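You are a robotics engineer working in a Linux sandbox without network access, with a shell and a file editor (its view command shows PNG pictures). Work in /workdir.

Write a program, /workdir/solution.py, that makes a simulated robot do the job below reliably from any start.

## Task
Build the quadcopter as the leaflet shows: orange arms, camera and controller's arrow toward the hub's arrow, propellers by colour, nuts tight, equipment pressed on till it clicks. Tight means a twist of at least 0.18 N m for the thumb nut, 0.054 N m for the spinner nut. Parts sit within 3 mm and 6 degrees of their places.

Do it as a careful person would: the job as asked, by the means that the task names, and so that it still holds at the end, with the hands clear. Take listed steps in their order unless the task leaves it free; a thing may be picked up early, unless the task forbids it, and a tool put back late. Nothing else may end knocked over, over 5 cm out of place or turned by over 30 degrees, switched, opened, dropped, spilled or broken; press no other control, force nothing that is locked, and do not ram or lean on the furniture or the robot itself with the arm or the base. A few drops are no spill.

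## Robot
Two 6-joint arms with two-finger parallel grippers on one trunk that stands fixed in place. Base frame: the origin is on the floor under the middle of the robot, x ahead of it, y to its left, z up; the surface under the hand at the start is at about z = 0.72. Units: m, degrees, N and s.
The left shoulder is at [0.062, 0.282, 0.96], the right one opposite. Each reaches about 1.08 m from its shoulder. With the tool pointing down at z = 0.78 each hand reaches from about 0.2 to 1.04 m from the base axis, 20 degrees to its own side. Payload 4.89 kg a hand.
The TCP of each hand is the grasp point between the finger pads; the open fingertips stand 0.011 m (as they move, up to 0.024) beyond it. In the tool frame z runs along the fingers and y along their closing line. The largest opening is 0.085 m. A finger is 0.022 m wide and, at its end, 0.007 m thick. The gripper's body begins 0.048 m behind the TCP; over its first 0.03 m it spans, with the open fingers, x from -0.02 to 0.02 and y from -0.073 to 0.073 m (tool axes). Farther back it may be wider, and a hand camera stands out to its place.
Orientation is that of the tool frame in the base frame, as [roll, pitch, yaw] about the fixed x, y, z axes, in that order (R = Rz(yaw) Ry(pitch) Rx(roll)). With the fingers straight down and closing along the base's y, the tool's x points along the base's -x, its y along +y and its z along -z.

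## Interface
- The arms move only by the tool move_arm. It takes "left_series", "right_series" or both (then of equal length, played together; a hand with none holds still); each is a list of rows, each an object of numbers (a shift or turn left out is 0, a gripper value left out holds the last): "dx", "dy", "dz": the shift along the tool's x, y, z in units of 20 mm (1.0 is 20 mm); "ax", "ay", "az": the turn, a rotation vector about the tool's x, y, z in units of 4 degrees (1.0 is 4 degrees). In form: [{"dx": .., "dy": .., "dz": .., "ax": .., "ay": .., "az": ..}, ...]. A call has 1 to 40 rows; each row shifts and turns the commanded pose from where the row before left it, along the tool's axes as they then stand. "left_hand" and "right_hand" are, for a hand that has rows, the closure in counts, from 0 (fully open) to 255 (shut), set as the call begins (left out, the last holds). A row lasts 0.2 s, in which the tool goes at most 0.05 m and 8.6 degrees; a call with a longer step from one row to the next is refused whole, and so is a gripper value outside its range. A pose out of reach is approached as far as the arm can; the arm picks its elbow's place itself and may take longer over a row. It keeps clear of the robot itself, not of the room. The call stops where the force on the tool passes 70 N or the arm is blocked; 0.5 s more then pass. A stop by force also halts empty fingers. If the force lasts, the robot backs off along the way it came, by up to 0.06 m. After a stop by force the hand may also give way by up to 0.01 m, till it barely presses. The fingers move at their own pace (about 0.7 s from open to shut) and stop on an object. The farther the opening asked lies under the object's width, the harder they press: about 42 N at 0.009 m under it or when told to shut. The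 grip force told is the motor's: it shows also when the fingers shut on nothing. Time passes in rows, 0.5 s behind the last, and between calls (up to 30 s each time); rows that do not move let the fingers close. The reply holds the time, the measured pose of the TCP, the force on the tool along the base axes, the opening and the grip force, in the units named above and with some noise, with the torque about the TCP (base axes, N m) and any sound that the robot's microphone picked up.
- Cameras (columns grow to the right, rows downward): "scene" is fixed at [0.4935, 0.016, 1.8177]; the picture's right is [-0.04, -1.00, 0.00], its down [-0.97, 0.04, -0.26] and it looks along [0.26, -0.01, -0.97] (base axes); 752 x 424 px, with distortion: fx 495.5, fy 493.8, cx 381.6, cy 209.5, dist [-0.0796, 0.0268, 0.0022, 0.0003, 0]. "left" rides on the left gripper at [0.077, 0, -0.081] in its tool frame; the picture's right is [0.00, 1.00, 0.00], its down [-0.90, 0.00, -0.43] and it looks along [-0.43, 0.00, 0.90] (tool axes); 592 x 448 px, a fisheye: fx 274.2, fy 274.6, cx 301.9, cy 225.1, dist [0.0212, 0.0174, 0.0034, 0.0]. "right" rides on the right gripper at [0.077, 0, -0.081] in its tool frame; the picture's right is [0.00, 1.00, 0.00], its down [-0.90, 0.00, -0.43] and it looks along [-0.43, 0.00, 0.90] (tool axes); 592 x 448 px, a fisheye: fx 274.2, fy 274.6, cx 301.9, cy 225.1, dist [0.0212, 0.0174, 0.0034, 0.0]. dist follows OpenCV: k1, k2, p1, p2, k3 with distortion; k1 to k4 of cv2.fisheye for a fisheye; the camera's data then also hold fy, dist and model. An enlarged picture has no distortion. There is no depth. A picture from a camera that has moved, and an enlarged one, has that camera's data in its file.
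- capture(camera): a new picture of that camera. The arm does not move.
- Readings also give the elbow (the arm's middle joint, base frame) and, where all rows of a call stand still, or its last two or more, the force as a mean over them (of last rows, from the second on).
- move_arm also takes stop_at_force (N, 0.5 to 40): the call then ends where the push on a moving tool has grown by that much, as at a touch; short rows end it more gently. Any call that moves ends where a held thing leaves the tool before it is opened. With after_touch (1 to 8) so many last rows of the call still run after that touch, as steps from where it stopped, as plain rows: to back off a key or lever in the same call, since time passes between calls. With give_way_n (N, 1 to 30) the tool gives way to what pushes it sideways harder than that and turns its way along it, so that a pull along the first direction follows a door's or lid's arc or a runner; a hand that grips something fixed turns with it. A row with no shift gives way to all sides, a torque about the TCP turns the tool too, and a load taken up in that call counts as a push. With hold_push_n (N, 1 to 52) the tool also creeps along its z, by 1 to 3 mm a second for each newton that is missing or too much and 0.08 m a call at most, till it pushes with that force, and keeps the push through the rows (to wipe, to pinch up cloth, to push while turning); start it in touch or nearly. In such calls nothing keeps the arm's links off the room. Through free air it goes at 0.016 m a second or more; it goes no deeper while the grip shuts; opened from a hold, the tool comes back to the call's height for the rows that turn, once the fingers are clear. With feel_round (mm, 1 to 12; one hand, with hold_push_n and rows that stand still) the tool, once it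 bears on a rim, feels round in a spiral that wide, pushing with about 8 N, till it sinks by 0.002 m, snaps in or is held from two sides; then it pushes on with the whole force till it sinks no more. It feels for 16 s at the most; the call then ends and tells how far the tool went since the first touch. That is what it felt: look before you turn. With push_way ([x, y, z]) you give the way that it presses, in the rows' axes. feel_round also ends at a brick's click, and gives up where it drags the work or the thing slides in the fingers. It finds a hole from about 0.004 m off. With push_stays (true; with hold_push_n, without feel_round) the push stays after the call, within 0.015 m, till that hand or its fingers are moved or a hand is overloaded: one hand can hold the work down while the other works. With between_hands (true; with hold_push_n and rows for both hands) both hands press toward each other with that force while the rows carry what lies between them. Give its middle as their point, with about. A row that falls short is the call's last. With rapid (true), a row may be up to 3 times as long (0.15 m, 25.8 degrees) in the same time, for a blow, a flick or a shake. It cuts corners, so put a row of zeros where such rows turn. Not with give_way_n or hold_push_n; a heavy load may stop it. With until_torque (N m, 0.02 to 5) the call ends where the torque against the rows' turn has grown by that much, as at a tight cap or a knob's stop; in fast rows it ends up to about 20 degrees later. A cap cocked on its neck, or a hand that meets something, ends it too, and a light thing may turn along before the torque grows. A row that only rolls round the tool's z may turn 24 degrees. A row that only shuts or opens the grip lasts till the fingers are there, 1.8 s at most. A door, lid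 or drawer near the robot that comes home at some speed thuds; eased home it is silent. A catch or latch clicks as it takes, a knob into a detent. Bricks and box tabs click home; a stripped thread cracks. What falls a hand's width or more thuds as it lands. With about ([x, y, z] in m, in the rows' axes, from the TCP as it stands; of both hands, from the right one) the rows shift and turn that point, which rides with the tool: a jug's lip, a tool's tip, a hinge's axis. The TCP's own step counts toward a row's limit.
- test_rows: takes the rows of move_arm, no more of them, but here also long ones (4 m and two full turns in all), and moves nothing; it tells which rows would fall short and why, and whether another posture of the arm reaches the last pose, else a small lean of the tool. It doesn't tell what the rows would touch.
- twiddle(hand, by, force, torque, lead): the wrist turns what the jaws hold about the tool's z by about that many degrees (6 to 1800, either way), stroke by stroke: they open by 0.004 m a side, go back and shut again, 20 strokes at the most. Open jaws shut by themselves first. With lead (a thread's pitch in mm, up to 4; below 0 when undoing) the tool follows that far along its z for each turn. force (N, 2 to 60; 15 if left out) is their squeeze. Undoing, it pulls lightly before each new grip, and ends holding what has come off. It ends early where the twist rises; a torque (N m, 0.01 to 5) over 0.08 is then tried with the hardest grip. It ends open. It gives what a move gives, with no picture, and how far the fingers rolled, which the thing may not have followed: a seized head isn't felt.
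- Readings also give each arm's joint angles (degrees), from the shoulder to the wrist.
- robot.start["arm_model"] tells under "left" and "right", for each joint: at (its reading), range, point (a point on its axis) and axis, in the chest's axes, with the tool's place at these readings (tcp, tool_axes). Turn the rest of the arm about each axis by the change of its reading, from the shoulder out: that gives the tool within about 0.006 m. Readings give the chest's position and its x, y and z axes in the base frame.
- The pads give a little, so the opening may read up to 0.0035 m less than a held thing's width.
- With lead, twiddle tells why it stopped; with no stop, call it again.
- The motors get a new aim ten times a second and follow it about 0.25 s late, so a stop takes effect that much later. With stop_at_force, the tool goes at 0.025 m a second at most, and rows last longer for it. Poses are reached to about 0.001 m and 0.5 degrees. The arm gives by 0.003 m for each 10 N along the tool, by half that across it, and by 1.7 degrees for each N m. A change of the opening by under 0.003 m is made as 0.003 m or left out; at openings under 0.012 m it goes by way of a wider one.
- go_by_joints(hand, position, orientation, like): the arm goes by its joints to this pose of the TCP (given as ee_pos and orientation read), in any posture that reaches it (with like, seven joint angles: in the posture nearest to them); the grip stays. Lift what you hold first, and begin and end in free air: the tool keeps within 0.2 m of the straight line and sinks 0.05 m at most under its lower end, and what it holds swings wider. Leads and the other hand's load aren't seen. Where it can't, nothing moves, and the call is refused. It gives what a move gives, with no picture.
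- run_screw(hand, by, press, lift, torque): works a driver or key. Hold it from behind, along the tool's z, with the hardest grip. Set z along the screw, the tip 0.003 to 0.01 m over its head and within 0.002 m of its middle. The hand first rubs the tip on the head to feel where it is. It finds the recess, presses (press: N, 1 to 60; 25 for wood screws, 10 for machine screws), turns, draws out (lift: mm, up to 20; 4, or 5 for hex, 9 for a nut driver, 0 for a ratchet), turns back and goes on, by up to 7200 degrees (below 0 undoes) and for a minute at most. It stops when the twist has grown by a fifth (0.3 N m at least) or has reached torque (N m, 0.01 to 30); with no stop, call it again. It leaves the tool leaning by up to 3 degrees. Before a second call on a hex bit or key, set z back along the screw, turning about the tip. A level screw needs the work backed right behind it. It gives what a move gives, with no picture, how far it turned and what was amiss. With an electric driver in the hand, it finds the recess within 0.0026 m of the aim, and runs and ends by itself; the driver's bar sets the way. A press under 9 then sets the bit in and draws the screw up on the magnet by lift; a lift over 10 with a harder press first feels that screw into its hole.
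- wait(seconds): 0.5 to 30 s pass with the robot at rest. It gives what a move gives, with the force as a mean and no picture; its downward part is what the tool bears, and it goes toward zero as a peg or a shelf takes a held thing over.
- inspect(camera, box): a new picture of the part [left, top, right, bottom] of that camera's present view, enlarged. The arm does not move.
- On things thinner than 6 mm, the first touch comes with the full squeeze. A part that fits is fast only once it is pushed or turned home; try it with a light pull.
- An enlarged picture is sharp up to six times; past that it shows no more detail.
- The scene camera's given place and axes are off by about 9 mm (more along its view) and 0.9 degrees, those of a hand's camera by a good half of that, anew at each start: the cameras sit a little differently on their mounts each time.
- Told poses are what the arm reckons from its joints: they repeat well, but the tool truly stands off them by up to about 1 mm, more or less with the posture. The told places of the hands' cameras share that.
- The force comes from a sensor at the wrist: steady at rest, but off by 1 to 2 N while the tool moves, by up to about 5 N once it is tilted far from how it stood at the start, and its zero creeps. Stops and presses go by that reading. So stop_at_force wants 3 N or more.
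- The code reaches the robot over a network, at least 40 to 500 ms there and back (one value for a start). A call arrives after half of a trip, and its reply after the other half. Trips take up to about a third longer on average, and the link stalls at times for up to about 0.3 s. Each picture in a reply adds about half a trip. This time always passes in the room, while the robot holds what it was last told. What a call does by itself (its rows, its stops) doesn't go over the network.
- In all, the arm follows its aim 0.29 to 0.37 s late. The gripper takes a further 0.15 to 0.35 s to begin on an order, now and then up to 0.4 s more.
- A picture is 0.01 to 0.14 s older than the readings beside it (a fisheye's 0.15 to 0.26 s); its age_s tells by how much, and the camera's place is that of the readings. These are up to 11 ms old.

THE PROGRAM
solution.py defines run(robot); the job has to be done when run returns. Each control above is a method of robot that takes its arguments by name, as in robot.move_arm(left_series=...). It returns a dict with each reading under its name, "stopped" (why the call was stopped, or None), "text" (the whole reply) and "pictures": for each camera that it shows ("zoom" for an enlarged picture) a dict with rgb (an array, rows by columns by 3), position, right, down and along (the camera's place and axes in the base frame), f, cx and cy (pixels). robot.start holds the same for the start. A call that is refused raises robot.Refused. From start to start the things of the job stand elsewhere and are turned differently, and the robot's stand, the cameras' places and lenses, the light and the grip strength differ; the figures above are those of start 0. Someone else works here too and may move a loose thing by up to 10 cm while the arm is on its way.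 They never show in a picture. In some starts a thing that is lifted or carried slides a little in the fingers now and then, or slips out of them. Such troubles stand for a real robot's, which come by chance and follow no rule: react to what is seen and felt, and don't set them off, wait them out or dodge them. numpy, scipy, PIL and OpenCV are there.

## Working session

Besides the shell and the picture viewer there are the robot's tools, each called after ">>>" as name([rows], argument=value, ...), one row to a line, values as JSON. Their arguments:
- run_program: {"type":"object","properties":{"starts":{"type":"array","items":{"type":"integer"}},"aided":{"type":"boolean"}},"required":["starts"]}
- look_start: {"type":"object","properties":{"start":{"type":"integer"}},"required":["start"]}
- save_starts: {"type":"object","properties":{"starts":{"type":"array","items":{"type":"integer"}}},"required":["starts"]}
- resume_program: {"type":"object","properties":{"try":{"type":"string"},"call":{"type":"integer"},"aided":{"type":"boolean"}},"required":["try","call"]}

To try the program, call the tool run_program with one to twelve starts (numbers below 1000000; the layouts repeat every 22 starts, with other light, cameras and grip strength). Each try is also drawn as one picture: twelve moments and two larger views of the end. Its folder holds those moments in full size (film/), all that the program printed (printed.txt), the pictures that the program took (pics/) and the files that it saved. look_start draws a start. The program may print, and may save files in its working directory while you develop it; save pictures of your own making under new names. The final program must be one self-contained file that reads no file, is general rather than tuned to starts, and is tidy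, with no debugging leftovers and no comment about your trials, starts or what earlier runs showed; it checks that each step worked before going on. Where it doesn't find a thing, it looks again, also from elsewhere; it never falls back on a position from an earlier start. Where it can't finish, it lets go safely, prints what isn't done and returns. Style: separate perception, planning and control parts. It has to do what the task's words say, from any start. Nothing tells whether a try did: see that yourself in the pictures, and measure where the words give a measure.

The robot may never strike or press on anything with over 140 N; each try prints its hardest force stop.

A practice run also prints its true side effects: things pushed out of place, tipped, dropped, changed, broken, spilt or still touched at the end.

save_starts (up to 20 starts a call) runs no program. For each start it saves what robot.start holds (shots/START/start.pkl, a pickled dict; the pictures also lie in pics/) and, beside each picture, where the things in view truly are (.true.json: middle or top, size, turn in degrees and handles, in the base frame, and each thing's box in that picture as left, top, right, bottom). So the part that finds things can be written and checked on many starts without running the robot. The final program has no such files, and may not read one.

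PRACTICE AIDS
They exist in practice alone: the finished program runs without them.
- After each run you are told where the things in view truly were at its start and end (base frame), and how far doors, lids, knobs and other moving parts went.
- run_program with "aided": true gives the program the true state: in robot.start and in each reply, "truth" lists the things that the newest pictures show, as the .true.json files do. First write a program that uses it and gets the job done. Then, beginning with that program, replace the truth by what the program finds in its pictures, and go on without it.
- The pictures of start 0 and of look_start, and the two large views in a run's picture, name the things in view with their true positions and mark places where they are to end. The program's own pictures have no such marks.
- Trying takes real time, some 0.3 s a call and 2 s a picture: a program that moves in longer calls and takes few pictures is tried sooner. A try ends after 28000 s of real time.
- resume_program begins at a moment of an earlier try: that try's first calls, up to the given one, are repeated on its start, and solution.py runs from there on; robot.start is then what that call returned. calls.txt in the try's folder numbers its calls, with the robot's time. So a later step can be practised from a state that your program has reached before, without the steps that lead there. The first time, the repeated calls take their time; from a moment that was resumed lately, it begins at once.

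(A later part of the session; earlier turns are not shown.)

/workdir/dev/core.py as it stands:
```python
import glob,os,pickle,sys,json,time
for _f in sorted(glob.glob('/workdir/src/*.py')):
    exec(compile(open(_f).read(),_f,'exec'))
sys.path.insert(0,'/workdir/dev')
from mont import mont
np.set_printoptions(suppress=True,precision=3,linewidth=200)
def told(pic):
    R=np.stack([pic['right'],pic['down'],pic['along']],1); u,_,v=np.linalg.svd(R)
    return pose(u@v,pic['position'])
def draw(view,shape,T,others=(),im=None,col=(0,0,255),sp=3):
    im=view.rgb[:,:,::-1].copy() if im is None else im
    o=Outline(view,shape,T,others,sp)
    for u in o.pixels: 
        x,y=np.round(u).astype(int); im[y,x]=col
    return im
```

```bash
cd /workdir; head -300 src/h_build.py
```

```text
# ======================================================================================
# Control: looking, and moving parts about
# ======================================================================================

SURVEY = ((0.50, 0.33, 0), (0.74, 0.36, 0), (0.82, 0.36, 22), (0.76, 0.10, 8), (0.52, 0.08, 0))


class Handler:
    """Works with one hand at a time, while the other waits at its home."""

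    def __init__(self, robot):
        self.hands, self.refused = {side: Hand(robot, side) for side in SIDES}, robot.Refused
        self.linkages = {side: hand.linkage for side, hand in self.hands.items()}
        self.bench, self.site, self.lost, self.surveys, self.bad_grips = Bench(), None, True, 0, []
        for hand, other in itertools.permutations(self.hands.values()):
            hand.linkage.keep_off = np.vstack([other.linkage.solve(other.home)[2][0], other.home[:3, 3]])

    def terrain(self, *without):
        return Terrain(self.bench.bodies(*without), self.bench.leftovers)

    def travel(self, hand, goal, opening=None):
        """Takes a hand, with what it holds, round all obstacles to a pose."""
        terrain, wide = self.terrain(hand.hold and hand.hold.thing), max(hand.opening, opening or 0)
        load = carry(hand.hold.pose, load_points(hand.hold.thing.kind)) if hand.hold else np.zeros((0, 3))
        for stops in ([hand.pose, goal], [hand.pose, shift(0.1, -0.3 * hand.home[1, 3], -0.05) @ hand.home, goal]):
            paths = [plan_path(hand.linkage, terrain, A, B, wide, load) for A, B in zip(stops, stops[1:])]
            if all(path is not None for path in paths):
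                return hand.follow(np.concatenate(paths), opening)
        raise Setback(f'there is no free way for the {hand.side} hand')

    def park(self, hand):
        if hand.is_at(hand.home):
            return
        if hand.pose[2, 3] > 0.95 and self.bench.leaflet is None:
            hand.move(hand.home, opening=WIDEST)
        else:
            self.travel(hand, hand.home, WIDEST)

    def other(self, hand):
        return next(other for other in self.hands.values() if other is not hand)

    def engage(self, side):
        """The hand that is to work, once the other is out of its way."""
        self.park(self.other(self.hands[side]))
        return self.hands[side]

    def survey(self):
        """Looks the whole table over with both hands' cameras, from other places each time."""
        offset = np.array([-0.02, 0.04, -0.02]) * (self.surveys % 3)
        self.surveys += 1
        views = {side: [] for side in SIDES}
        for side, sign in zip(SIDES, (1, -1)):
            hand = self.engage(side)
            self.park(hand)
            for x, y, lean in SURVEY:
                hand.move(shift(([x, y, 1.0] + offset) * [1, sign, 1]) @ turn(Y, -lean) @ DOWN, opening=WIDEST)
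                views[side].append(hand.look_round())
            hand.move(hand.home)
        if not self.bench.take_stock(sum(views.values(), [])):
            raise Setback('the leaflet or the build is not to be seen', lost=True)
        fresh = [side for side in SIDES if self.hands[side].mount is CAMERA_MOUNT]
        for side in fresh:
            self.calibrate(self.engage(side))
            for view in views[side]:
                view.camera = view.tool @ self.hands[side].mount
        if fresh:
            self.bench.take_stock(sum(views.values(), []))
        self.lost = False

    def calibrate(self, hand):
        """Finds where a hand's camera truly sits, by looking at the hub from several sides."""
        hub = next((thing for thing in self.bench.loose if thing.kind is HUB), None)
        if hub is None:
            raise Setback('the hub is not to be seen', lost=True)
        views = []
        for tool in varied_views(hand.linkage, self.terrain(), hub.middle, 0.21, hand.joints, 5, turning=0.8)[0]:
            self.travel(hand, tool, WIDEST)
            views.append(hand.look_at(hub.middle, 75 * MM))
        mount, T, fit = fit_mount(views, HUB.shape, hub.pose) if len(views) > 2 else (None, None, 0)
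        if fit < 0.45:
            raise Setback(f'the {hand.side} camera does not show the hub as it should', lost=True)
        hand.mount, hub.pose = mount, T

    def look_closely(self, point, radius, count=2):
        """Enlarged pictures of a place from different sides, by the hand that gets there best."""
        terrain = self.terrain()
        above = np.r_[point[:2], TABLE + terrain.near[cell_of(point)] + 2 * MM]
        plans = {side: varied_views(hand.linkage, terrain, above, 0.15 + radius / 2, hand.joints, count, turning=0)
                 for side, hand in self.hands.items()}
        hand, views = self.engage(min(plans, key=lambda side: plans[side][1])), []
        for tool in plans[hand.side][0]:
            self.travel(hand, tool, WIDEST)
            views.append(hand.look_at(point, radius))
        return views

    def examine(self, thing):
        views = self.look_closely(thing.middle, thing.kind.shape.radius + 15 * MM, 3 if thing.astray else 2)
        if views:
            self.bench.study(views, thing)

    def plan(self, thing, goals, costs, seating=False, askew=False):
        """A transfer of a part to one of the goals, unlike those that have failed; or None."""
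        if not thing.step and is_roofed(thing, [part.body for part in self.bench.built]):
            return None
        terrain = self.terrain(thing)
        options = (transfer for transfer in transfers(thing, goals, costs, self.linkages, terrain, seating, askew)
                   if not any(is_near(transfer.tool_for(thing.pose), tool, 6 * MM, 20) for tool in self.bad_grips))
        homes = {side: hand.home for side, hand in self.hands.items()}
        return first_workable(thing, options, self.linkages, terrain, homes)

    def plan_grip(self, thing):
        """A way to take hold of a part of the build where it sits; or None."""
        return self.plan(thing, thing.pose[None], np.zeros(1), seating=True)

    @staticmethod
    def gaps(thing, others):
        """How far some parts are from a part, seen from above."""
        distances = distance_to(footprint(*thing.body))
        return np.array([distances[cell_of(carry(other.pose, other.kind.shape.wire))].min() for other in others])

    def neighbours(self, thing, reach):
        """The other loose parts within a reach of a part, the nearest first."""
        others = [other for other in self.bench.loose if other is not thing]
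        gaps = self.gaps(thing, others)
        return [others[k] for k in np.argsort(gaps) if gaps[k] < reach]

    def size_up(self, thing):
        """Makes sure how a part and those close to it lie."""
        for other in self.neighbours(thing, 30 * MM) + [thing]:
            if not other.examined:
                self.examine(other)
        if not thing.examined:
            raise Setback(f'the {thing.kind.name} is not where it was seen', lost=True)

    def reach_for(self, thing, transfer):
        """Brings a hand's open fingers round a part.  Gives the hand, and the pose that it was to reach."""
        hand, kind = self.engage(transfer.side), thing.kind
        self.travel(hand, backed(transfer.tool_for(thing.pose), LOOK_BACK), transfer.opening)
        view = hand.look_at(thing.middle, kind.shape.radius + 8 * MM)
        slack = (2 * MM, 2 * MM, 0.05 * MM, 0.05, 0.05, 2)
        T, fit = track([view], kind.shape, thing.pose, slack, self.bench.bodies(thing), 4 * MM, 3)
        if fit < SEEN:
            raise Setback(f'the {kind.name} is not where it was seen')
        thing.pose, tool = T, transfer.tool_for(T)
        hand.move(backed(tool, 35 * MM), step=GENTLE)
        if hand.feel(tool, step=5 * MM, force=6) > 2.5 * MM:
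            self.bad_grips.append(tool)
            hand.back_off()
            raise Setback(f'the fingers met something on their way to the {kind.name}')
        return hand, tool

    def take(self, thing, transfer):
        """Picks a part up.  Gives the hand that holds it."""
        thing.examined = False
        hand, tool = self.reach_for(thing, transfer)
        missed = (inverse(tool) @ hand.pose)[:3, 3] * [1, 0, 1]
        hand.set_fingers(0)
        hold = Hold(thing, shift(-missed) @ inverse(transfer.grip), max(transfer.width, hand.opening))
        widest = transfer.opening if transfer.skew else transfer.width + 2 * MM
        gripped = transfer.width - 4.5 * MM < hand.opening < widest
        if not (gripped and self.sight_grip(hand, hold, abs(transfer.skew) * MM)):
            self.bad_grips.append(tool)
            hand.set_fingers(transfer.opening)
            hand.back_off()
            raise Setback(f'the fingers did not close on the {thing.kind.name} as they should')
        hand.hold = hold
        hand.move(shift(0, 0, LIFT) @ hand.pose, step=10 * MM)
        return hand

    def sight_grip(self, hand, hold, reach):
        """Corrects the pose of a part in the fingers before it is lifted.  Tells whether it is seen there.

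        reach: how far the closing jaws may have pushed it along themselves.
        """
        shape, T, others = hold.thing.kind.shape, hand.pose @ hold.pose, self.bench.bodies(hold.thing)
        view = hand.look_at(carry(T, shape.middle), shape.radius + 8 * MM + reach / 2)
        pushed = [shift(by * np.cross(hand.pose[:3, 1], Z)) @ T for by in np.arange(-reach, reach + MM, MM)]
        T = hunt([view], shape, T, np.array(pushed), others, MM)[0]
        T, fit = track([view], shape, T, (2 * MM, 2 * MM, 0.3 * MM, 0.7, 0.7, 2), others, 2.5 * MM, 4)
        hold.pose = inverse(hand.pose) @ T
        return fit > SEEN

    def sight_held(self, hand, view):
        """Corrects the pose of a carried part by a picture.  Tells whether it still sits well in the fingers."""
        hold, down = hand.hold, -hand.pose[2, :3]
        pads = hand.pose @ shift(0, 0, tip_reach(hold.width) - 5 * MM) @ turn(Y, bearing([down[2], down[0]]))
        found, fit = track_held(view, hold.thing.kind.shape, hand.pose @ hold.pose, pads, self.bench.bodies(hold.thing))
        if fit > SEEN:
            hold.pose = inverse(hand.pose) @ found
        return fit > 2 * SEEN

    def set_down(self, hand, goal, height=LIFT):
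        """Carries a held part to a height over its goal on the table, and feels its way down."""
        hold, shape = hand.hold, hand.hold.thing.kind.shape
        self.travel(hand, shift(0, 0, height) @ goal @ inverse(hold.pose))
        self.sight_held(hand, hand.look_at(carry(goal, shape.middle) + height * Z, shape.radius + 8 * MM))
        tool = goal @ inverse(hold.pose)
        hand.move(shift(0, 0, height - 5 * MM) @ tool)
        if hand.feel(shift(0, 0, 10 * MM) @ tool, step=5 * MM, force=6) > 3 * MM or hand.lower(tool) > 9 * MM:
            self.bench.leftovers[footprint(shape, goal)] = LIFT
            raise Setback(f'something lies where the {hold.thing.kind.name} was to be put', lost=True)
        hold.thing.pose, hold.thing.astray = goal, False
        hand.release()
        hand.back_off()

    def free_spots(self, thing):
        occupied = self.bench.leftovers > 0
        for body in self.bench.bodies(thing) + ([] if self.site is None else [(whole_shape(), self.site)]):
            occupied = occupied | footprint(*body)
        return free_spots(occupied, self.bench.table, thing.kind.shape.radius, self.site[:3, 3])

    def relocate(self, thing, rests, facing, askew):
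        """Moves a part to a free spot, where it is to lie in one of some ways.  Tells whether that can be done."""
        spots = self.free_spots(thing)
        transfer = rests and spots and self.plan(thing, *resting_goals(thing, rests, spots, facing), askew=askew)
        if transfer:
            self.set_down(self.take(thing, transfer), transfer.goal)
        return bool(transfer)

    def slide_build(self, stray):
        """Draws the build away from a part that has fallen too near to it.  Tells whether that can be done."""
        built, terrain = self.bench.built, self.terrain(*self.bench.built)
        handles = [thing for thing in built if thing.kind in (ORANGE_ARM, BLACK_ARM)] or built
        grips = [(handle, transfer) for handle in handles if (transfer := self.plan_grip(handle))]
        shifts = slides(built, stray, self.terrain(stray, *built), self.bench.table)
        for by, (handle, transfer) in itertools.product(shifts[:20], grips):
            tools = np.array([shift(share * by) @ transfer.tool_for(handle.pose) for share in np.linspace(0, 1, 15)])
            spare = terrain.postures(self.linkages[transfer.side], np.vstack([tools, backed(tools, LOOK_BACK)]))[1]
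            if spare.min() > 1 and terrain.room(tools, transfer.opening).min() > 0:
                break
        else:
            return False
        stray.examined, self.lost = False, True
        hand = self.reach_for(handle, transfer)[0]
        hand.set_fingers(0)
        start = hand.pose
        hand.feel(shift(by) @ start, step=5 * MM, force=12)
        moved = shift((hand.pose - start)[:3, 3] * [1, 1, 0])
        self.bench.correct(built, moved)
        hand.set_fingers(transfer.opening)
        hand.back_off()
        self.site, self.lost = moved @ self.site, False
        return True

    def stage(self, thing, facing=None, make_room=True):
        """Moves a part to where it is easier to take: upright if that can be, else more so, else as it lies."""
        self.size_up(thing)
        rests = thing.kind.rests
        better = [rest for rest in rests[1:] if tilt_of(rest) < tilt_of(thing.pose) - 30]
        same = min(rests, key=lambda rest: abs(tilt_of(rest) - tilt_of(thing.pose)))
        choices = ((rests[:1], False), (better, False), ([same], True))
        if any(self.relocate(thing, choice, facing, askew) for choice, askew in choices):
            return
        if self.bench.built and self.gaps(thing, self.bench.built).min() < 50 * MM and self.slide_build(thing):
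            return
        near = self.neighbours(thing, 60 * MM)
        if not (make_room and near):
            raise Setback(f'there is no way to take the {thing.kind.name}', lost=True)
        self.stage(near[0], make_room=False)

    def put_away(self, hand):
        """Sets a held part down on a free spot, turning it as little as can be."""
        thing, T = hand.hold.thing, hand.pose @ hand.hold.pose
        rests = [rest @ twin for rest in thing.kind.rests for twin in thing.kind.twins()]
        rest = min(rests, key=lambda rest: angle_between(rest[2, :3], T[2, :3]))
        goals, costs = resting_goals(thing, [rest], self.free_spots(thing), None)
        tools, terrain = goals @ inverse(hand.hold.pose), self.terrain(thing)
        joints, spare = terrain.postures(hand.linkage, tools)
        costs = costs + strain(joints, spare) + abs(joints - hand.joints).max(1) / 60 + lean_cost(tools)
        best = (costs + 100 * (spare < 3)).argmin()
        self.set_down(hand, goals[best], max(HIGH - tools[best, 2, 3], LIFT))


# ======================================================================================
# Control: the building steps
# ======================================================================================

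PIN_PLAY = 2.5


class Builder(Handler):
    def choose(self, kind):
        """The loose part of a kind that is to go on next: one that lies astray, else the nearest."""
        things = [thing for thing in self.bench.loose if thing.kind is kind]
        if not things:
            raise Setback(f'no {kind.name} is to be seen', lost=True)
        middle = np.zeros(3) if self.site is None else self.site[:3, 3]
        return min(things, key=lambda thing: (not thing.astray, length(thing.middle - middle)))

    def suits_both_hands(self, site):
        """Whether either hand could hold the deck at a site while the other turns the thumb nut."""
        bodies = [(step.kind.shape, site @ step.on_hub) for step in STEPS if step.number < 3]
        terrain = Terrain(bodies + [(LEAFLET, self.bench.leaflet)], self.bench.leftovers)
        deck, on_nut = site @ shift(0, 0, 29 * MM), shift(site[:3, 3] + 68 * MM * Z) @ DOWN
        return all(plan_steadying(deck, on_nut, worker.linkage, helper.linkage, helper.home, terrain)
                   for worker, helper in itertools.permutations(self.hands.values()))

    def clear_site(self):
```

```bash
cd /workdir; tail -n +301 src/h_build.py; cat dev/harness.py
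```

```text
        """Chooses where to build, and takes away what lies there."""
        hub = self.choose(HUB)
        others = [thing for thing in self.bench.loose if thing is not hub]
        if self.site is None:
            fixed = (self.bench.leftovers > 0) | footprint(LEAFLET, self.bench.leaflet)
            sites = rank_sites(fixed, others, self.bench.table, self.linkages)
            self.site = next(filter(self.suits_both_hands, sites[:12]), sites[0])
        distances = distance_to(footprint(whole_shape(), self.site))
        for _ in range(3 * len(others)):
            in_way = [thing for thing in self.bench.loose if thing is not hub
                      and distances[footprint(*thing.body)].min() < 22 * MM]
            if not in_way:
                break
            self.stage(in_way[0])

    def fetch(self, step):
        """Takes up a step's part so that it can be put on.  Gives the hand, and the seat in the carrier's frame."""
        thing, twins = self.choose(step.kind), step.seat @ np.array(step.kind.twins())
        for _ in range(5):
            self.size_up(thing)
            frame = self.bench.part(step.carrier).pose if step.carrier else self.site
            transfer = not thing.astray and self.plan(thing, frame @ twins, np.zeros(len(twins)), seating=True)
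            if transfer:
                return self.take(thing, transfer), inverse(frame) @ transfer.goal
            self.stage(thing, bearing((frame @ step.seat)[:3, 0]))
        raise Setback(f'there is no way to put the {step.kind.name} on', lost=True)

    def place_hub(self, step):
        self.clear_site()
        hand, _ = self.fetch(step)
        hub = hand.hold.thing
        self.set_down(hand, self.site)
        self.size_up(hub)
        if not is_near(hub.pose, self.site, 10 * MM, 8):
            raise Setback('the hub does not stand where it was put')
        self.bench.build_in(hub, step)

    def put_on(self, step):
        """Puts a step's part on its seat, makes it fast and lets go."""
        hand, seat = self.fetch(step)
        kind, thing = step.kind, hand.hold.thing
        self.seat(hand, step, seat)
        thing.gap = kind.thread.travel if kind.thread else 0.0
        thing.pose = shift(0, 0, thing.gap) @ self.bench.part(step.carrier).pose @ seat
        if kind.snaps:
            self.snap_on(hand)
            thing.examined = True
        elif not kind.thread:
            hand.release()
        self.bench.build_in(thing, step)
        hand.hold, self.lost = None, True
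        if kind.thread:
            self.run_down(hand, thing, 1)
            self.tighten(hand, thing)
        self.leave(hand, thing)

    def leave(self, hand, thing):
        """Draws the hand off a part that it has put on, and looks whether that and the build are in place."""
        hand.back_off()
        hand.set_fingers(WIDEST)
        views = [hand.look_at(thing.middle, max(thing.kind.shape.radius, 35 * MM) + 15 * MM)]
        self.lost = not self.bench.sight_anchors(views, thing.step, [thing.body], 5 * MM)
        thing.examined |= not self.lost and self.bench.sits(views, thing)

    def confirm(self, thing):
        """Takes a second look at a part that was not seen to sit in its place."""
        views = self.look_closely(thing.middle, max(thing.kind.shape.radius, 35 * MM) + 20 * MM)
        if not self.bench.sight_anchors(views, thing.step, [thing.body], 8 * MM):
            raise Setback('the build is not where it was', lost=True)
        thing.examined = self.bench.sits(views, thing)
        if not thing.examined:
            self.bench.take_out(thing)
            raise Setback(f'the {thing.kind.name} does not sit in its place', lost=True)

    def aim(self, hand, step, seat, gap, reach):
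        """Looks at the held part and its seat from a gap above it.  Gives the tool's pose with the part seated."""
        hold, carrier = hand.hold, self.bench.part(step.carrier)
        focus = step.kind.shape.middle * Z
        centres = [carry(hand.pose @ hold.pose, focus), carry(carrier.pose @ seat, focus)]
        view = hand.look_at(centres, step.kind.focus + gap / 3)
        firm = self.sight_held(hand, view)
        if not self.bench.sight_anchors([view], step, [(step.kind.shape, hand.pose @ hold.pose)], reach):
            raise Setback('the build is not where it was', lost=True)
        if not firm:
            raise Setback(f'the {step.kind.name} sits badly in the fingers')
        return carrier.pose @ seat @ inverse(hold.pose)

    def seat(self, hand, step, seat):
        """Lowers the held part till it rests on its seat, its catches or its thread."""
        kind, carrier = step.kind, self.bench.part(step.carrier)
        touch = kind.thread.travel if kind.thread else 0.8 * MM if kind.snaps else 0.0
        self.travel(hand, shift(0, 0, kind.hover + LIFT) @ carrier.pose @ seat @ inverse(hand.hold.pose))
        tool = self.aim(hand, step, seat, kind.hover + LIFT, 10 * MM)
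        for offset in (0, MM, -MM):
            hand.feel(shift(0, 0, kind.hover + 4 * MM) @ tool, step=5 * MM, force=6)
            tool = self.aim(hand, step, seat, kind.hover, 2.5 * MM) @ shift(offset, 0, 0)
            hand.move(shift(0, 0, kind.hover) @ tool)
            if hand.lower(tool) - touch < (1.6 * MM if kind.snaps else 2.5 * MM):
                return
            hand.move(shift(0, 0, kind.hover) @ hand.pose, step=5 * MM)
        raise Setback(f'the {kind.name} does not go onto its seat')

    def snap_on(self, hand):
        """Presses a part home: in the grip, else with the shut fingertips.  Without a click, a light pull tells."""
        hold, clicked = hand.hold, hand.press(26)
        start, opening = hand.pose, hold.width + RELEASE_OPENING
        hand.release()
        if clicked:
            return
        top = carry(hold.thing.pose, hold.thing.kind.shape.points)[:, 2].max()
        over = shift(0, 0, top + tip_reach(0) - start[2, 3]) @ start
        hand.move(shift(0, 0, 12 * MM) @ over, step=10 * MM)
        hand.set_fingers(0)
        hand.lower(over)
        clicked = hand.press(45)
        hand.move(shift(0, 0, 12 * MM) @ over, step=10 * MM)
        hand.set_fingers(opening)
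        if clicked:
            return
        hand.move(start, step=5 * MM)
        hand.set_fingers(0)
        if hand.feel(shift(0, 0, 5 * MM) @ start, MM, 3.5) < MM:
            hand.hold = hold
            raise Setback(f'the {hold.thing.kind.name} does not click home')
        hand.set_fingers(opening)

    @contextlib.contextmanager
    def deck_held(self, worker, nut):
        """Has the other hand hold the deck, so that the build does not turn along with the thumb nut.

        The nut drags the hub to the end of its play between the arms; the hand turns it back to the middle.
        """
        helper, deck = self.other(worker), self.bench.part(nut.step.carrier)
        plan = nut.kind is THUMB_NUT and len(self.bad_grips) < 4 and plan_steadying(
            deck.pose, worker.pose, worker.linkage, helper.linkage, helper.home, self.terrain(deck, nut))
        if not plan:
            yield
            return
        grip, on_nut = plan
        self.bad_grips.append(deck.pose @ grip)
        worker.move(worker.pose @ turn(Z, rotation_vector(inverse(worker.pose) @ on_nut)[2] / 2), on_nut)
        try:
            self.travel(helper, backed(deck.pose @ grip, LOOK_BACK), DECK_WIDTH + SPARE_OPENING)
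            view = helper.look_at(carry(deck.pose @ grip, 40 * MM * Z), 55 * MM)
            if not self.bench.sight_anchors([view], nut.step, [nut.body, worker.body], 3 * MM):
                raise Setback('the build is not where it was', lost=True)
            helper.move(backed(deck.pose @ grip, 30 * MM), step=GENTLE)
            if helper.feel(deck.pose @ grip, step=5 * MM, force=6) > 2.5 * MM:
                raise Setback('the fingers met something on their way to the deck', lost=True)
            helper.set_fingers(0)
            back = about(deck.pose[:3, 3], turn(Z, PIN_PLAY))
            helper.move(back @ helper.pose, step=2 * MM)
            self.bench.correct([deck], back)
            yield
        finally:
            helper.set_fingers(DECK_WIDTH + SPARE_OPENING)
            helper.back_off()
            self.park(helper)

    def run_down(self, hand, nut, turns):
        """Turns the nut between a hand's fingers on, till it is tight or has made so many turns."""
        thread, start, gap = nut.kind.thread, hand.pose, nut.gap
        turned, stiff = 0.0, 0
        while nut.gap and turned < turns and stiff < 3:
            turned += max(hand.twiddle(2, thread), 0.03)
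            ended, left = hand.stopped, max(gap - turned * thread.pitch, 0.01 * MM)
            if hand.opening < 0.8 * nut.kind.pinches[0].width:
                self.bench.take_out(nut)
                raise Setback(f'the {nut.kind.name} is no longer between the fingers', lost=True)
            nut.pose, nut.gap = shift(0, 0, left - nut.gap) @ nut.pose, left
            hand.move(shift(0, 0, left - gap) @ start)
            stiff += bool(ended)
            if ended and left < thread.travel / 4 and ('torque asked' in ended or stiff == 3):
                nut.gap, nut.examined = 0.0, True

    def tighten(self, hand, nut):
        """Tightens a nut that has caught its thread.  One that will not be tightened is undone again."""
        thread = nut.kind.thread
        with self.deck_held(hand, nut):
            self.run_down(hand, nut, nut.gap / thread.pitch + 3)
            if not nut.gap:
                return
            hold = Hold(nut, inverse(hand.pose) @ nut.pose, nut.kind.pinches[0].width)
            nut.gap = min(nut.gap + hand.twiddle(-5, thread) * thread.pitch, thread.travel)
            if hand.opening < hold.width + 2 * MM:
                self.bench.take_out(nut)
                hand.hold = hold
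                hand.move(shift(0, 0, LIFT) @ hand.pose, step=5 * MM)
        raise Setback(f'the {nut.kind.name} did not run down its thread', lost=True)

    def return_to(self, nut):
        """Finishes a nut that was left loose on its thread."""
        transfer, nut.examined = self.plan_grip(nut), False
        if not transfer:
            raise Setback(f'there is no way to take the {nut.kind.name}', lost=True)
        hand, self.lost = self.reach_for(nut, transfer)[0], True
        self.tighten(hand, nut)
        self.leave(hand, nut)

    def collect(self):
        """After a setback, takes the hands clear and leaves nothing in them."""
        for hand in self.hands.values():
            if self.lost or hand.hold:
                hand.retreat()
        for hand in self.hands.values():
            if hand.hold:
                self.put_away(self.engage(hand.side))

    def do(self, step):
        """Does one step of the leaflet and checks it."""
        self.collect()
        if self.lost:
            self.survey()
        if not self.bench.part(step):
            (self.put_on if step.carrier else self.place_hub)(step)
        thing = self.bench.part(step)
        if not thing.examined:
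            self.confirm(thing)
        if thing.gap:
            self.return_to(thing)
        self.bad_grips = []

    def finish(self):
        self.collect()
        for hand in self.hands.values():
            self.park(hand)

    def persist(self, task, name, tries):
        """Takes a task up again after each setback.  Tells whether it was done."""
        for _ in range(tries):
            try:
                task()
                return True
            except (Setback, self.refused) as setback:
                self.lost |= getattr(setback, 'lost', True)
                print(f'{name}: {setback}.')
        return False


def run(robot):
    builder = Builder(robot)
    for step in STEPS:
        if not builder.persist(functools.partial(builder.do, step), f'Step {step.number}', 10):
            break
    builder.persist(builder.finish, 'Finishing', 4)
    undone = STEPS[sum(thing.examined and not thing.gap for thing in builder.bench.built):]
    if undone:
        print('Not done: ' + ', '.join(f'{step.kind.name} (step {step.number})' for step in undone) + '.')
"""dev wrapper: logs to log.txt, dumps overlays to dump/, saves state per step, resumes"""
import core
from core import *
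import traceback
NAMES={'hub':'quadcopter hub','orange arm':'motor arm','black arm':'motor arm','top deck':'top deck','green propeller':'small propeller','white propeller':'small propeller','thumb nut':'thumb nut','controller':'flight controller','battery':'small battery','camera':'nose camera','canopy':'snap canopy','mast':'compass mast','spinner nut':'spinner nut'}
KN={s.kind.name:s.kind for s in STEPS}; BY={id(k.shape):k for k in KN.values()}
class G: quiet=False; t=0; truth=[]; n=0; calls=0; robot=None; last={}; keep=False
def log(*a):
    with open('log.txt','a') as f: print('%4d %4.0f'%(G.calls,G.t),*a,file=f)
def f1(v,k=1): return '['+' '.join('%.1f'%(x*k) for x in v)+']'
class Spy:
    def __init__(s,r): s.r=r; s.start=r.start; s.Refused=r.Refused
    def __getattr__(s,name):
        def call(**k):
            rep=getattr(s.r,name)(**k); G.t=rep.get('time',G.t); G.calls=getattr(s.r,'_n',G.calls+2)-1
            if rep.get('pictures'): G.truth=rep.get('truth') or []; G.last=next(iter(rep['pictures'].values()))
            snd=[l for l in rep['text'].split('\n') if l.startswith('heard')]
            if snd: log('   ',name,snd)
            if rep['stopped'] and 'changed by as much' not in rep['stopped']: log('   STOPPED',name,rep['stopped'][:200])
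            return rep
        return call
def vs_truth(kind,T):
    if kind is None: return ''
    m=carry(T,kind.shape.middle); tr=[t for t in G.truth if t['name']==NAMES[kind.name]]
    if not tr: return 'tr -'
    t=min(tr,key=lambda t:length(m-t['centre'])); dy=wrap(bearing(T[:3,0])-t['yaw']+(0 if 'arm' in t['name'] or 'prop' in t['name'] else 90),360/kind.fold) if kind.fold else 0
    return 'tr %s y%.0f t%.0f/%d'%(f1(m-t['centre'],1000),dy,tilt_of(T),t['tilt'])
def dump(tag,views,shape,T,others):
    os.makedirs('dump',exist_ok=True); G.n+=1
    for k,v in enumerate(views): cv2.imwrite(f'dump/{G.n:03d}{"abcdef"[k]}_{tag}.jpg',draw(v,shape,T,others),[cv2.IMWRITE_JPEG_QUALITY,88])
    return G.n
def keep(name,obj):
    os.makedirs('keep',exist_ok=True); pickle.dump(obj,open(f'keep/{name}.pkl','wb'))
def slim(v): return dict(rgb=cv2.imencode('.png',v.rgb)[1],f=v.f,centre=v.centre,fisheye=v.fisheye,tool=v.tool,camera=v.camera,opening=G.opening)
def wrap_fn(name):
    def deco(w): f=getattr(core,name); setattr(core,name,lambda *a,**k: w(f,*a,**k))
    return deco
def wrap_m(cls,name):
    def deco(w): f=getattr(cls,name); setattr(cls,name,lambda *a,**k: w(f,*a,**k))
    return deco
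@wrap_fn('track')
def _(f,views,shape,T,slack,others,*a,**k):
    P,q=f(views,shape,T,slack,others,*a,**k)
    if G.quiet: return P,q
    who=sys._getframe(2).f_code.co_name; kind=BY.get(id(shape)); name=(kind.name if kind else 'build').replace(' ','')
    F=np.eye(3); d=(carry(P,shape.middle)-carry(T,shape.middle))@F; r=rotation_vector(P@inverse(T))@F
    log('  ',who,name,'#%d'%dump(who+'_'+name,views,shape,P,others),'q%.2f'%q,f1(d,1000),f1(r),vs_truth(kind,P)); return P,q
@wrap_fn('track_held')
def _(f,view,shape,T,pads,others):
    G.quiet=True; P,q=f(view,shape,T,pads,others); G.quiet=False; kind=BY[id(shape)]; S=inverse(pads)@P@inverse(T)@pads
    log('   held','#%d'%dump('held_'+kind.name.replace(' ',''),[view],shape,P,others),'q%.2f'%q,f1(S[:3,3],1000),f1(rotation_vector(S)),vs_truth(kind,P),'SLID' if S[2,3]>1.2*MM else ''); return P,q
@wrap_fn('locate')
def _(f,views,kind,near,reach,known):
    t=time.process_time(); P,q=f(views,kind,near,reach,known); n=dump('loc_'+kind.name.replace(' ',''),views,kind.shape,P,known)
    keep(f'loc{n:03d}',dict(views=[slim(v) for v in views],kind=kind.name,near=near,reach=reach,P=P,truth=G.truth,others=[(BY[id(s)].name,Q) for s,Q in known if id(s) in BY]))
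    log('   locate',kind.name,'#%d'%n,'q%.2f'%q,'at',f1(P[:3,3],1000),vs_truth(kind,P),'cpu%.0f'%(time.process_time()-t)); return P,q
@wrap_fn('plan_steadying')
def _(f,deck,on_nut,*a):
    t=time.process_time(); p=f(deck,on_nut,*a); log('   steady',p and (f1(p[0][:3,3],1000),'lean %.0f'%angle_between((deck@p[0])[:3,2],-Z),'roll %.0f'%rotation_vector(inverse(on_nut)@p[1])[2]),'cpu%.1f'%(time.process_time()-t)); return p
@wrap_fn('identify')
def _(f,views,kind,T,others):
    t=time.process_time(); P,q=f(views,kind,T,others); n=dump('id_'+kind.name.replace(' ',''),views,kind.shape,P,others)
    keep(f'id{n:03d}',dict(views=[slim(v) for v in views],kind=kind.name,T=T,P=P,truth=G.truth,others=[(BY[id(s)].name,Q) for s,Q in others if id(s) in BY]))
    log('   identify',kind.name,'#%d'%n,'q%.2f'%q.min(),'at',f1(P[:3,3],1000),'moved',f1(carry(P,kind.shape.middle)-carry(T,kind.shape.middle),1000),vs_truth(kind,P),'cpu%.0f'%(time.process_time()-t)); return P,q
@wrap_fn('fit_mount')
def _(f,views,shape,T):
    M,P,q=f(views,shape,T); E=inverse(CAMERA_MOUNT)@M; log('   mount',len(views),f1(E[:3,3],1000),f1(rotation_vector(E)),'q%.2f'%q,vs_truth(HUB,P)); return M,P,q
@wrap_m(Bench,'take_stock')
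def _(f,s,views):
    t=time.process_time(); ok=f(s,views); miss=[k.name for k in KN.values() if sum(x.kind is k for x in s.loose+s.built)<sum(x.kind is k for x in STEPS)]
    log('   stock',ok,'missing',miss,'cpu%.0f'%(time.process_time()-t)); G.n+=1; keep(f'stock{G.n:03d}',dict(views=[slim(v) for v in views],built=[(x.kind.name,x.pose) for x in s.built],loose=[(x.kind.name,x.pose) for x in s.loose])); return ok
@wrap_m(Hand,'view')
def _(f,s,reply): G.opening=s.opening; return f(s,reply)
@wrap_m(Hand,'lower')
def _(f,s,goal):
    e=(s.pose[:3,3]-goal[:3,3]); h=f(s,goal); log('   lower from',f1(e,1000),'to',f1(s.pose[:3,3]-goal[:3,3],1000),'touch' if s.stopped else 'NO TOUCH','F',f1(s.force)); return h
@wrap_m(Hand,'press')
def _(f,s,limit):
    z=s.pose[2,3]; c=f(s,limit); log('   press',limit,c,'sank %.1f'%((z-s.pose[2,3])*1000),'F',f1(s.force)); return c
@wrap_m(Hand,'twiddle')
def _(f,s,*a):
    p=s.pose; d=f(s,*a); log('   twiddle',a[0],'%.0f'%(d*360),f1(s.pose[:3,3]-p[:3,3],1000),'F',f1(s.force),'open %.1f'%(s.opening*1000)); return d
@wrap_m(Hand,'set_fingers')
def _(f,s,o):
    f(s,o)
    if o==0: log('   shut %.1f'%(s.opening*1000),'F',f1(s.force))
@wrap_m(Handler,'take')
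def _(f,s,thing,tr):
    tool=tr.tool_for(thing.pose); log('  TAKE',thing.kind.name,tr.side,f1(carry(tr.grip,tip_reach(tr.width)*Z),1000),'lean %.0f/%.0f'%(angle_between(tool[:3,2],-Z),angle_between((tr.goal@tr.grip)[:3,2],-Z)),'skew',tr.skew,'open %.0f'%(tr.opening*1000),'to',f1(tr.goal[:3,3],1000),'t%.0f'%tilt_of(tr.goal))
    h=f(s,thing,tr); return h
@wrap_m(Setback,'__init__')
def _(f,s,what,lost=False): log('SETBACK',what,lost); f(s,what,lost)
def frame_truth(b):
    H=b.bench.built[0].pose; out=[]
    for t in G.truth:
        if t['name'] in('quadcopter hub','top deck','motor arm') and length(np.array(t['centre'][:2])-H[:2,3])<.1: out.append('%s%.0f'%(t['name'][-4:].strip()[0],wrap(t['yaw']-bearing(b.site[:3,0])+(45 if 'arm' in t['name'] else 0),90)))
    return ' '.join(out)
def save(b,k):
    B=b.bench; th=lambda L:[(t.kind.name,t.pose,None if t.step is None else STEPS.index(t.step),t.examined,t.astray,t.gap) for t in L]
    keep(f'state{k:02d}',dict(table=np.packbits(B.table),leaflet=B.leaflet,left=np.float16(B.leftovers),built=th(B.built),loose=th(B.loose),site=b.site,mounts={s:h.mount for s,h in b.hands.items()},call=G.calls))
def restore(b,path):
    d=pickle.load(open(path,'rb')); B=b.bench; th=lambda L:[Thing(KN[n],T,None if k is None else STEPS[k],*e) for n,T,k,*e in L]
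    B.table=np.unpackbits(d['table']).reshape(CELLS)>0; B.leaflet,B.leftovers,B.built,B.loose,b.site=d['leaflet'],np.float32(d['left']),th(d['built']),th(d['loose']),d['site']
    for s,h in b.hands.items(): h.mount=d['mounts'][s]
class Done(Exception): pass
def add_drops(robot,share):
    seed=int(abs(robot.start['left_ee_pos'][0])*1e4+abs(robot.start['right_ee_pos'][2])*1e5)+share[1]; rng=np.random.default_rng(seed); tried=set()
    @wrap_m(Builder,'seat')
    def _(f,s,hand,step,seat):
        first=step not in tried; tried.add(step); u,d=rng.random(2)
        if not first or u>share[0](step): return f(s,hand,step,seat)
        goal=shift(0,0,step.kind.hover+LIFT)@s.bench.part(step.carrier).pose@seat@inverse(hand.hold.pose)
        path=plan_path(hand.linkage,s.terrain(hand.hold.thing),hand.pose,goal,hand.opening,carry(hand.hold.pose,load_points(step.kind)))
        if path is None: return f(s,hand,step,seat)
        r=np.linalg.norm((path@hand.hold.pose)[:,:2,3]-s.bench.built[0].pose[:2,3],axis=1); inside=np.nonzero(r<max(0.12,r[-1]+0.02))[0]; k=max(inside[int(d*len(inside))],2)
        hand.follow(path[:k]); log('DROP',step.kind.name,'r %.0f'%(r[k-1]*1000),'z %.0f'%(((hand.pose@hand.hold.pose)[2,3]-TABLE)*1000)); w=hand.hold.width; hand.hold=None; hand.set_fingers(w+0.012); G.robot.wait(seconds=1)
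        raise Setback('dropped',lost=True)
@wrap_m(Handler,'slide_build')
def _(f,s,stray):
    a=s.bench.built[0].pose[:3,3].copy(); t=time.process_time(); ok=f(s,stray); log('  SLIDE',stray.kind.name,ok,f1(s.bench.built[0].pose[:3,3]-a,1000),'cpu%.0f'%(time.process_time()-t)); return ok
def go(robot,state=None,until=99,only=None,drops=None):
    G.robot=robot
    if drops: add_drops(robot,drops)
    if state:
        s=int(state.split('_start')[1].split('/')[0]); base=pickle.load(open('/workdir/runs/'+state.split('/')[0]+'/keep/start.pkl','rb'))
        robot.start={**base,**{k:v for k,v in robot.move_arm(left_series=[{}]).items() if k!='pictures'}}
    keep('start',robot.start); G.truth=robot.start.get('truth') or []
    @wrap_m(Builder,'__init__')
    def _(f,s,r):
        f(s,r); G.b=s
        if state: restore(s,'/workdir/runs/%s/keep/state%02d.pkl'%(state.split('/')[0],int(state.split('/')[1]))); s.lost=False
    @wrap_m(Builder,'do')
    def _(f,s,step):
        k=STEPS.index(step)
        if k<len(s.bench.built) and s.bench.built[k].examined and not s.bench.built[k].gap: return
        if k>=until: raise Done
        log('STEP',k,step.kind.name,'cpu %.0f'%time.process_time()); f(s,step); save(s,k); log('DONE',k,frame_truth(s))
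    try:
        if only: only(Builder(Spy(robot)))
        else: core.run(Spy(robot))
    except Done: pass
    except Exception: log(traceback.format_exc()); raise
    import resource; log('END cpu %.0f mem %d MB'%(time.process_time(),resource.getrusage(0).ru_maxrss//1024))
```

```bash
cd /workdir; grep -n "STOPPED\|SETBACK\|SLIDE\|DROP\|^.* STEP" runs/023_start29/log.txt | sed -n 1,80p; sed -n 425,470p runs/023_start29/calls.txt | cut -c1-260
```

```text
1:   0    0 STEP 0 hub cpu 1
27:  92  267 STEP 1 orange arm cpu 45
41: 115  336 STEP 2 black arm cpu 50
55: 138  402 STEP 3 orange arm cpu 55
69: 160  466 STEP 4 black arm cpu 60
75: 173  508 DROP black arm r 90 z 47
76: 174  511 SETBACK dropped True
77: 174  511 STEP 4 black arm cpu 65
94: 221  622 STEP 5 top deck cpu 79
108: 243  686 STEP 6 thumb nut cpu 88
114: 256  727 DROP thumb nut r 72 z 70
115: 257  730 SETBACK dropped True
116: 257  730 STEP 6 thumb nut cpu 90
134: 310  917    STOPPED twiddle the twist at the wrist rose to the torque asked for
138: 316 1076    STOPPED twiddle the twist at the wrist rose to the torque asked for
143: 323 1096 STEP 7 camera cpu 102
156: 354 1204 DROP camera r 101 z 54
157: 355 1206 SETBACK dropped True
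158: 355 1206 STEP 7 camera cpu 127
184: 430 1399 STEP 8 battery cpu 164
185: 434 1414    STOPPED move_arm stopped in row 13 (right hand): the arm was blocked (forearm on something outside); the commanded pose is now the measured one
186: 434 1414 SETBACK the right hand did not get where it should True
187: 434 1414 STEP 8 battery cpu 164
188: 436 1418    STOPPED move_arm stopped in row 3 (right hand): the arm was blocked (forearm on something outside); the commanded pose is now the measured one
192: 463 1482    STOPPED move_arm stopped in row 2 (right hand): the arm was blocked (forearm on something outside); the commanded pose is now the measured one
193: 463 1482 SETBACK the right hand did not get where it should True
194: 463 1482 STEP 8 battery cpu 172
195: 465 1485    STOPPED move_arm stopped in row 3 (right hand): the arm was blocked (forearm on something outside); the commanded pose is now the measured one
205: 504 1583 DROP battery r 24 z 81
206: 505 1586 SETBACK dropped True
207: 505 1586 STEP 8 battery cpu 185
236: 582 1775 STEP 9 controller cpu 213
254: 616 1862 STEP 10 canopy cpu 222
267: 647 1956 DROP canopy r 6 z 87
268: 648 1958 SETBACK dropped True
269: 648 1958 STEP 10 canopy cpu 227
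298: 727 2155 STEP 11 mast cpu 251
328: 797 2364 STEP 12 green propeller cpu 280
342: 819 2420 STEP 13 green propeller cpu 283
356: 840 2473 STEP 14 white propeller cpu 286
370: 862 2530 STEP 15 white propeller cpu 288
376: 875 2568 DROP white propeller r 112 z 115
377: 876 2570 SETBACK dropped True
378: 876 2570 STEP 15 white propeller cpu 290
404: 942 2728 STEP 16 spinner nut cpu 305
424: 983 2998    STOPPED twiddle the twist at the wrist rose to the torque asked for
429: 987 3005 STEP 17 spinner nut cpu 317
444:1017 3251    STOPPED twiddle the twist at the wrist rose to the torque asked for
449:1021 3259 STEP 18 spinner nut cpu 323
468:1058 3522    STOPPED twiddle the twist at the wrist rose to the torque asked for
473:1062 3529 STEP 19 spinner nut cpu 330
493:1104 3807    STOPPED twiddle the twist at the wrist rose to the torque asked for
425 1389.7 s move_arm
426 1391.2 s move_arm
427 1393.5 s move_arm
428 1396.3 s move_arm
429 1398.8 s move_arm
430 1399.2 s inspect
431 1404.9 s move_arm
432 1409.5 s move_arm
433 1409.9 s inspect
434 1413.7 s move_arm
435 1415.6 s move_arm
436 1417.8 s move_arm
437 1426.4 s move_arm
438 1428.3 s move_arm
439 1428.8 s capture
440 1431.7 s move_arm
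441 1432.1 s capture
442 1434.4 s move_arm
443 1434.8 s capture
444 1437.7 s move_arm
445 1438.2 s capture
446 1441.2 s move_arm
447 1441.6 s capture
448 1444.7 s move_arm
449 1446.6 s move_arm
450 1447.0 s capture
451 1450.0 s move_arm
452 1450.4 s capture
453 1452.8 s move_arm
454 1453.2 s capture
455 1456.2 s move_arm
456 1456.5 s capture
457 1459.5 s move_arm
458 1459.9 s capture
459 1463.1 s move_arm
460 1475.4 s move_arm
461 1475.8 s inspect
462 1480.2 s move_arm
463 1481.5 s move_arm
464 1483.4 s move_arm
465 1484.7 s move_arm
466 1493.5 s move_arm
467 1495.2 s move_arm
468 1495.7 s capture
469 1498.7 s move_arm
470 1499.2 s capture
```

```bash
cd /workdir; awk '$1>=250 && $1<=275' runs/023_start32/log.txt | cut -c1-220; sed -n 255,266p runs/023_start32/calls.txt | cut -c1-300
```

```text
 250  578    lower from [-0.4 0.0 16.6] to [-0.5 -0.3 6.4] touch F [-0.1 1.2 1.4]
 251  632    twiddle 2 720 [0.0 0.3 -2.0] F [-0.2 0.6 0.3] open 38.0
 252  633    steady ('[-90.9 0.0 13.9]', 'lean 45', 'roll -30') cpu0.5
 255  643    sight_anchors topdeck #70 q0.55 [0.5 -0.4 1.4] [0.0 0.0 -1.3] tr [-0.2 -0.4 0.6] y-0 t0/0
 258  649    shut 48.1 F [-2.3 0.0 0.3]
 260  696    twiddle 2 720 [0.8 1.0 -2.2] F [-1.4 0.9 1.2] open 38.9
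 261  698 SETBACK the right hand did not get where it should False
 264  709 STEP 6 thumb nut cpu 95
255 643.1 s inspect
256 645.0 s move_arm
257 647.4 s move_arm
258 649.3 s move_arm
259 651.0 s move_arm
260 696.0 s twiddle
261 697.5 s move_arm
262 699.8 s move_arm
263 702.1 s move_arm
264 709.3 s move_arm
265 711.2 s move_arm
266 713.8 s move_arm
```

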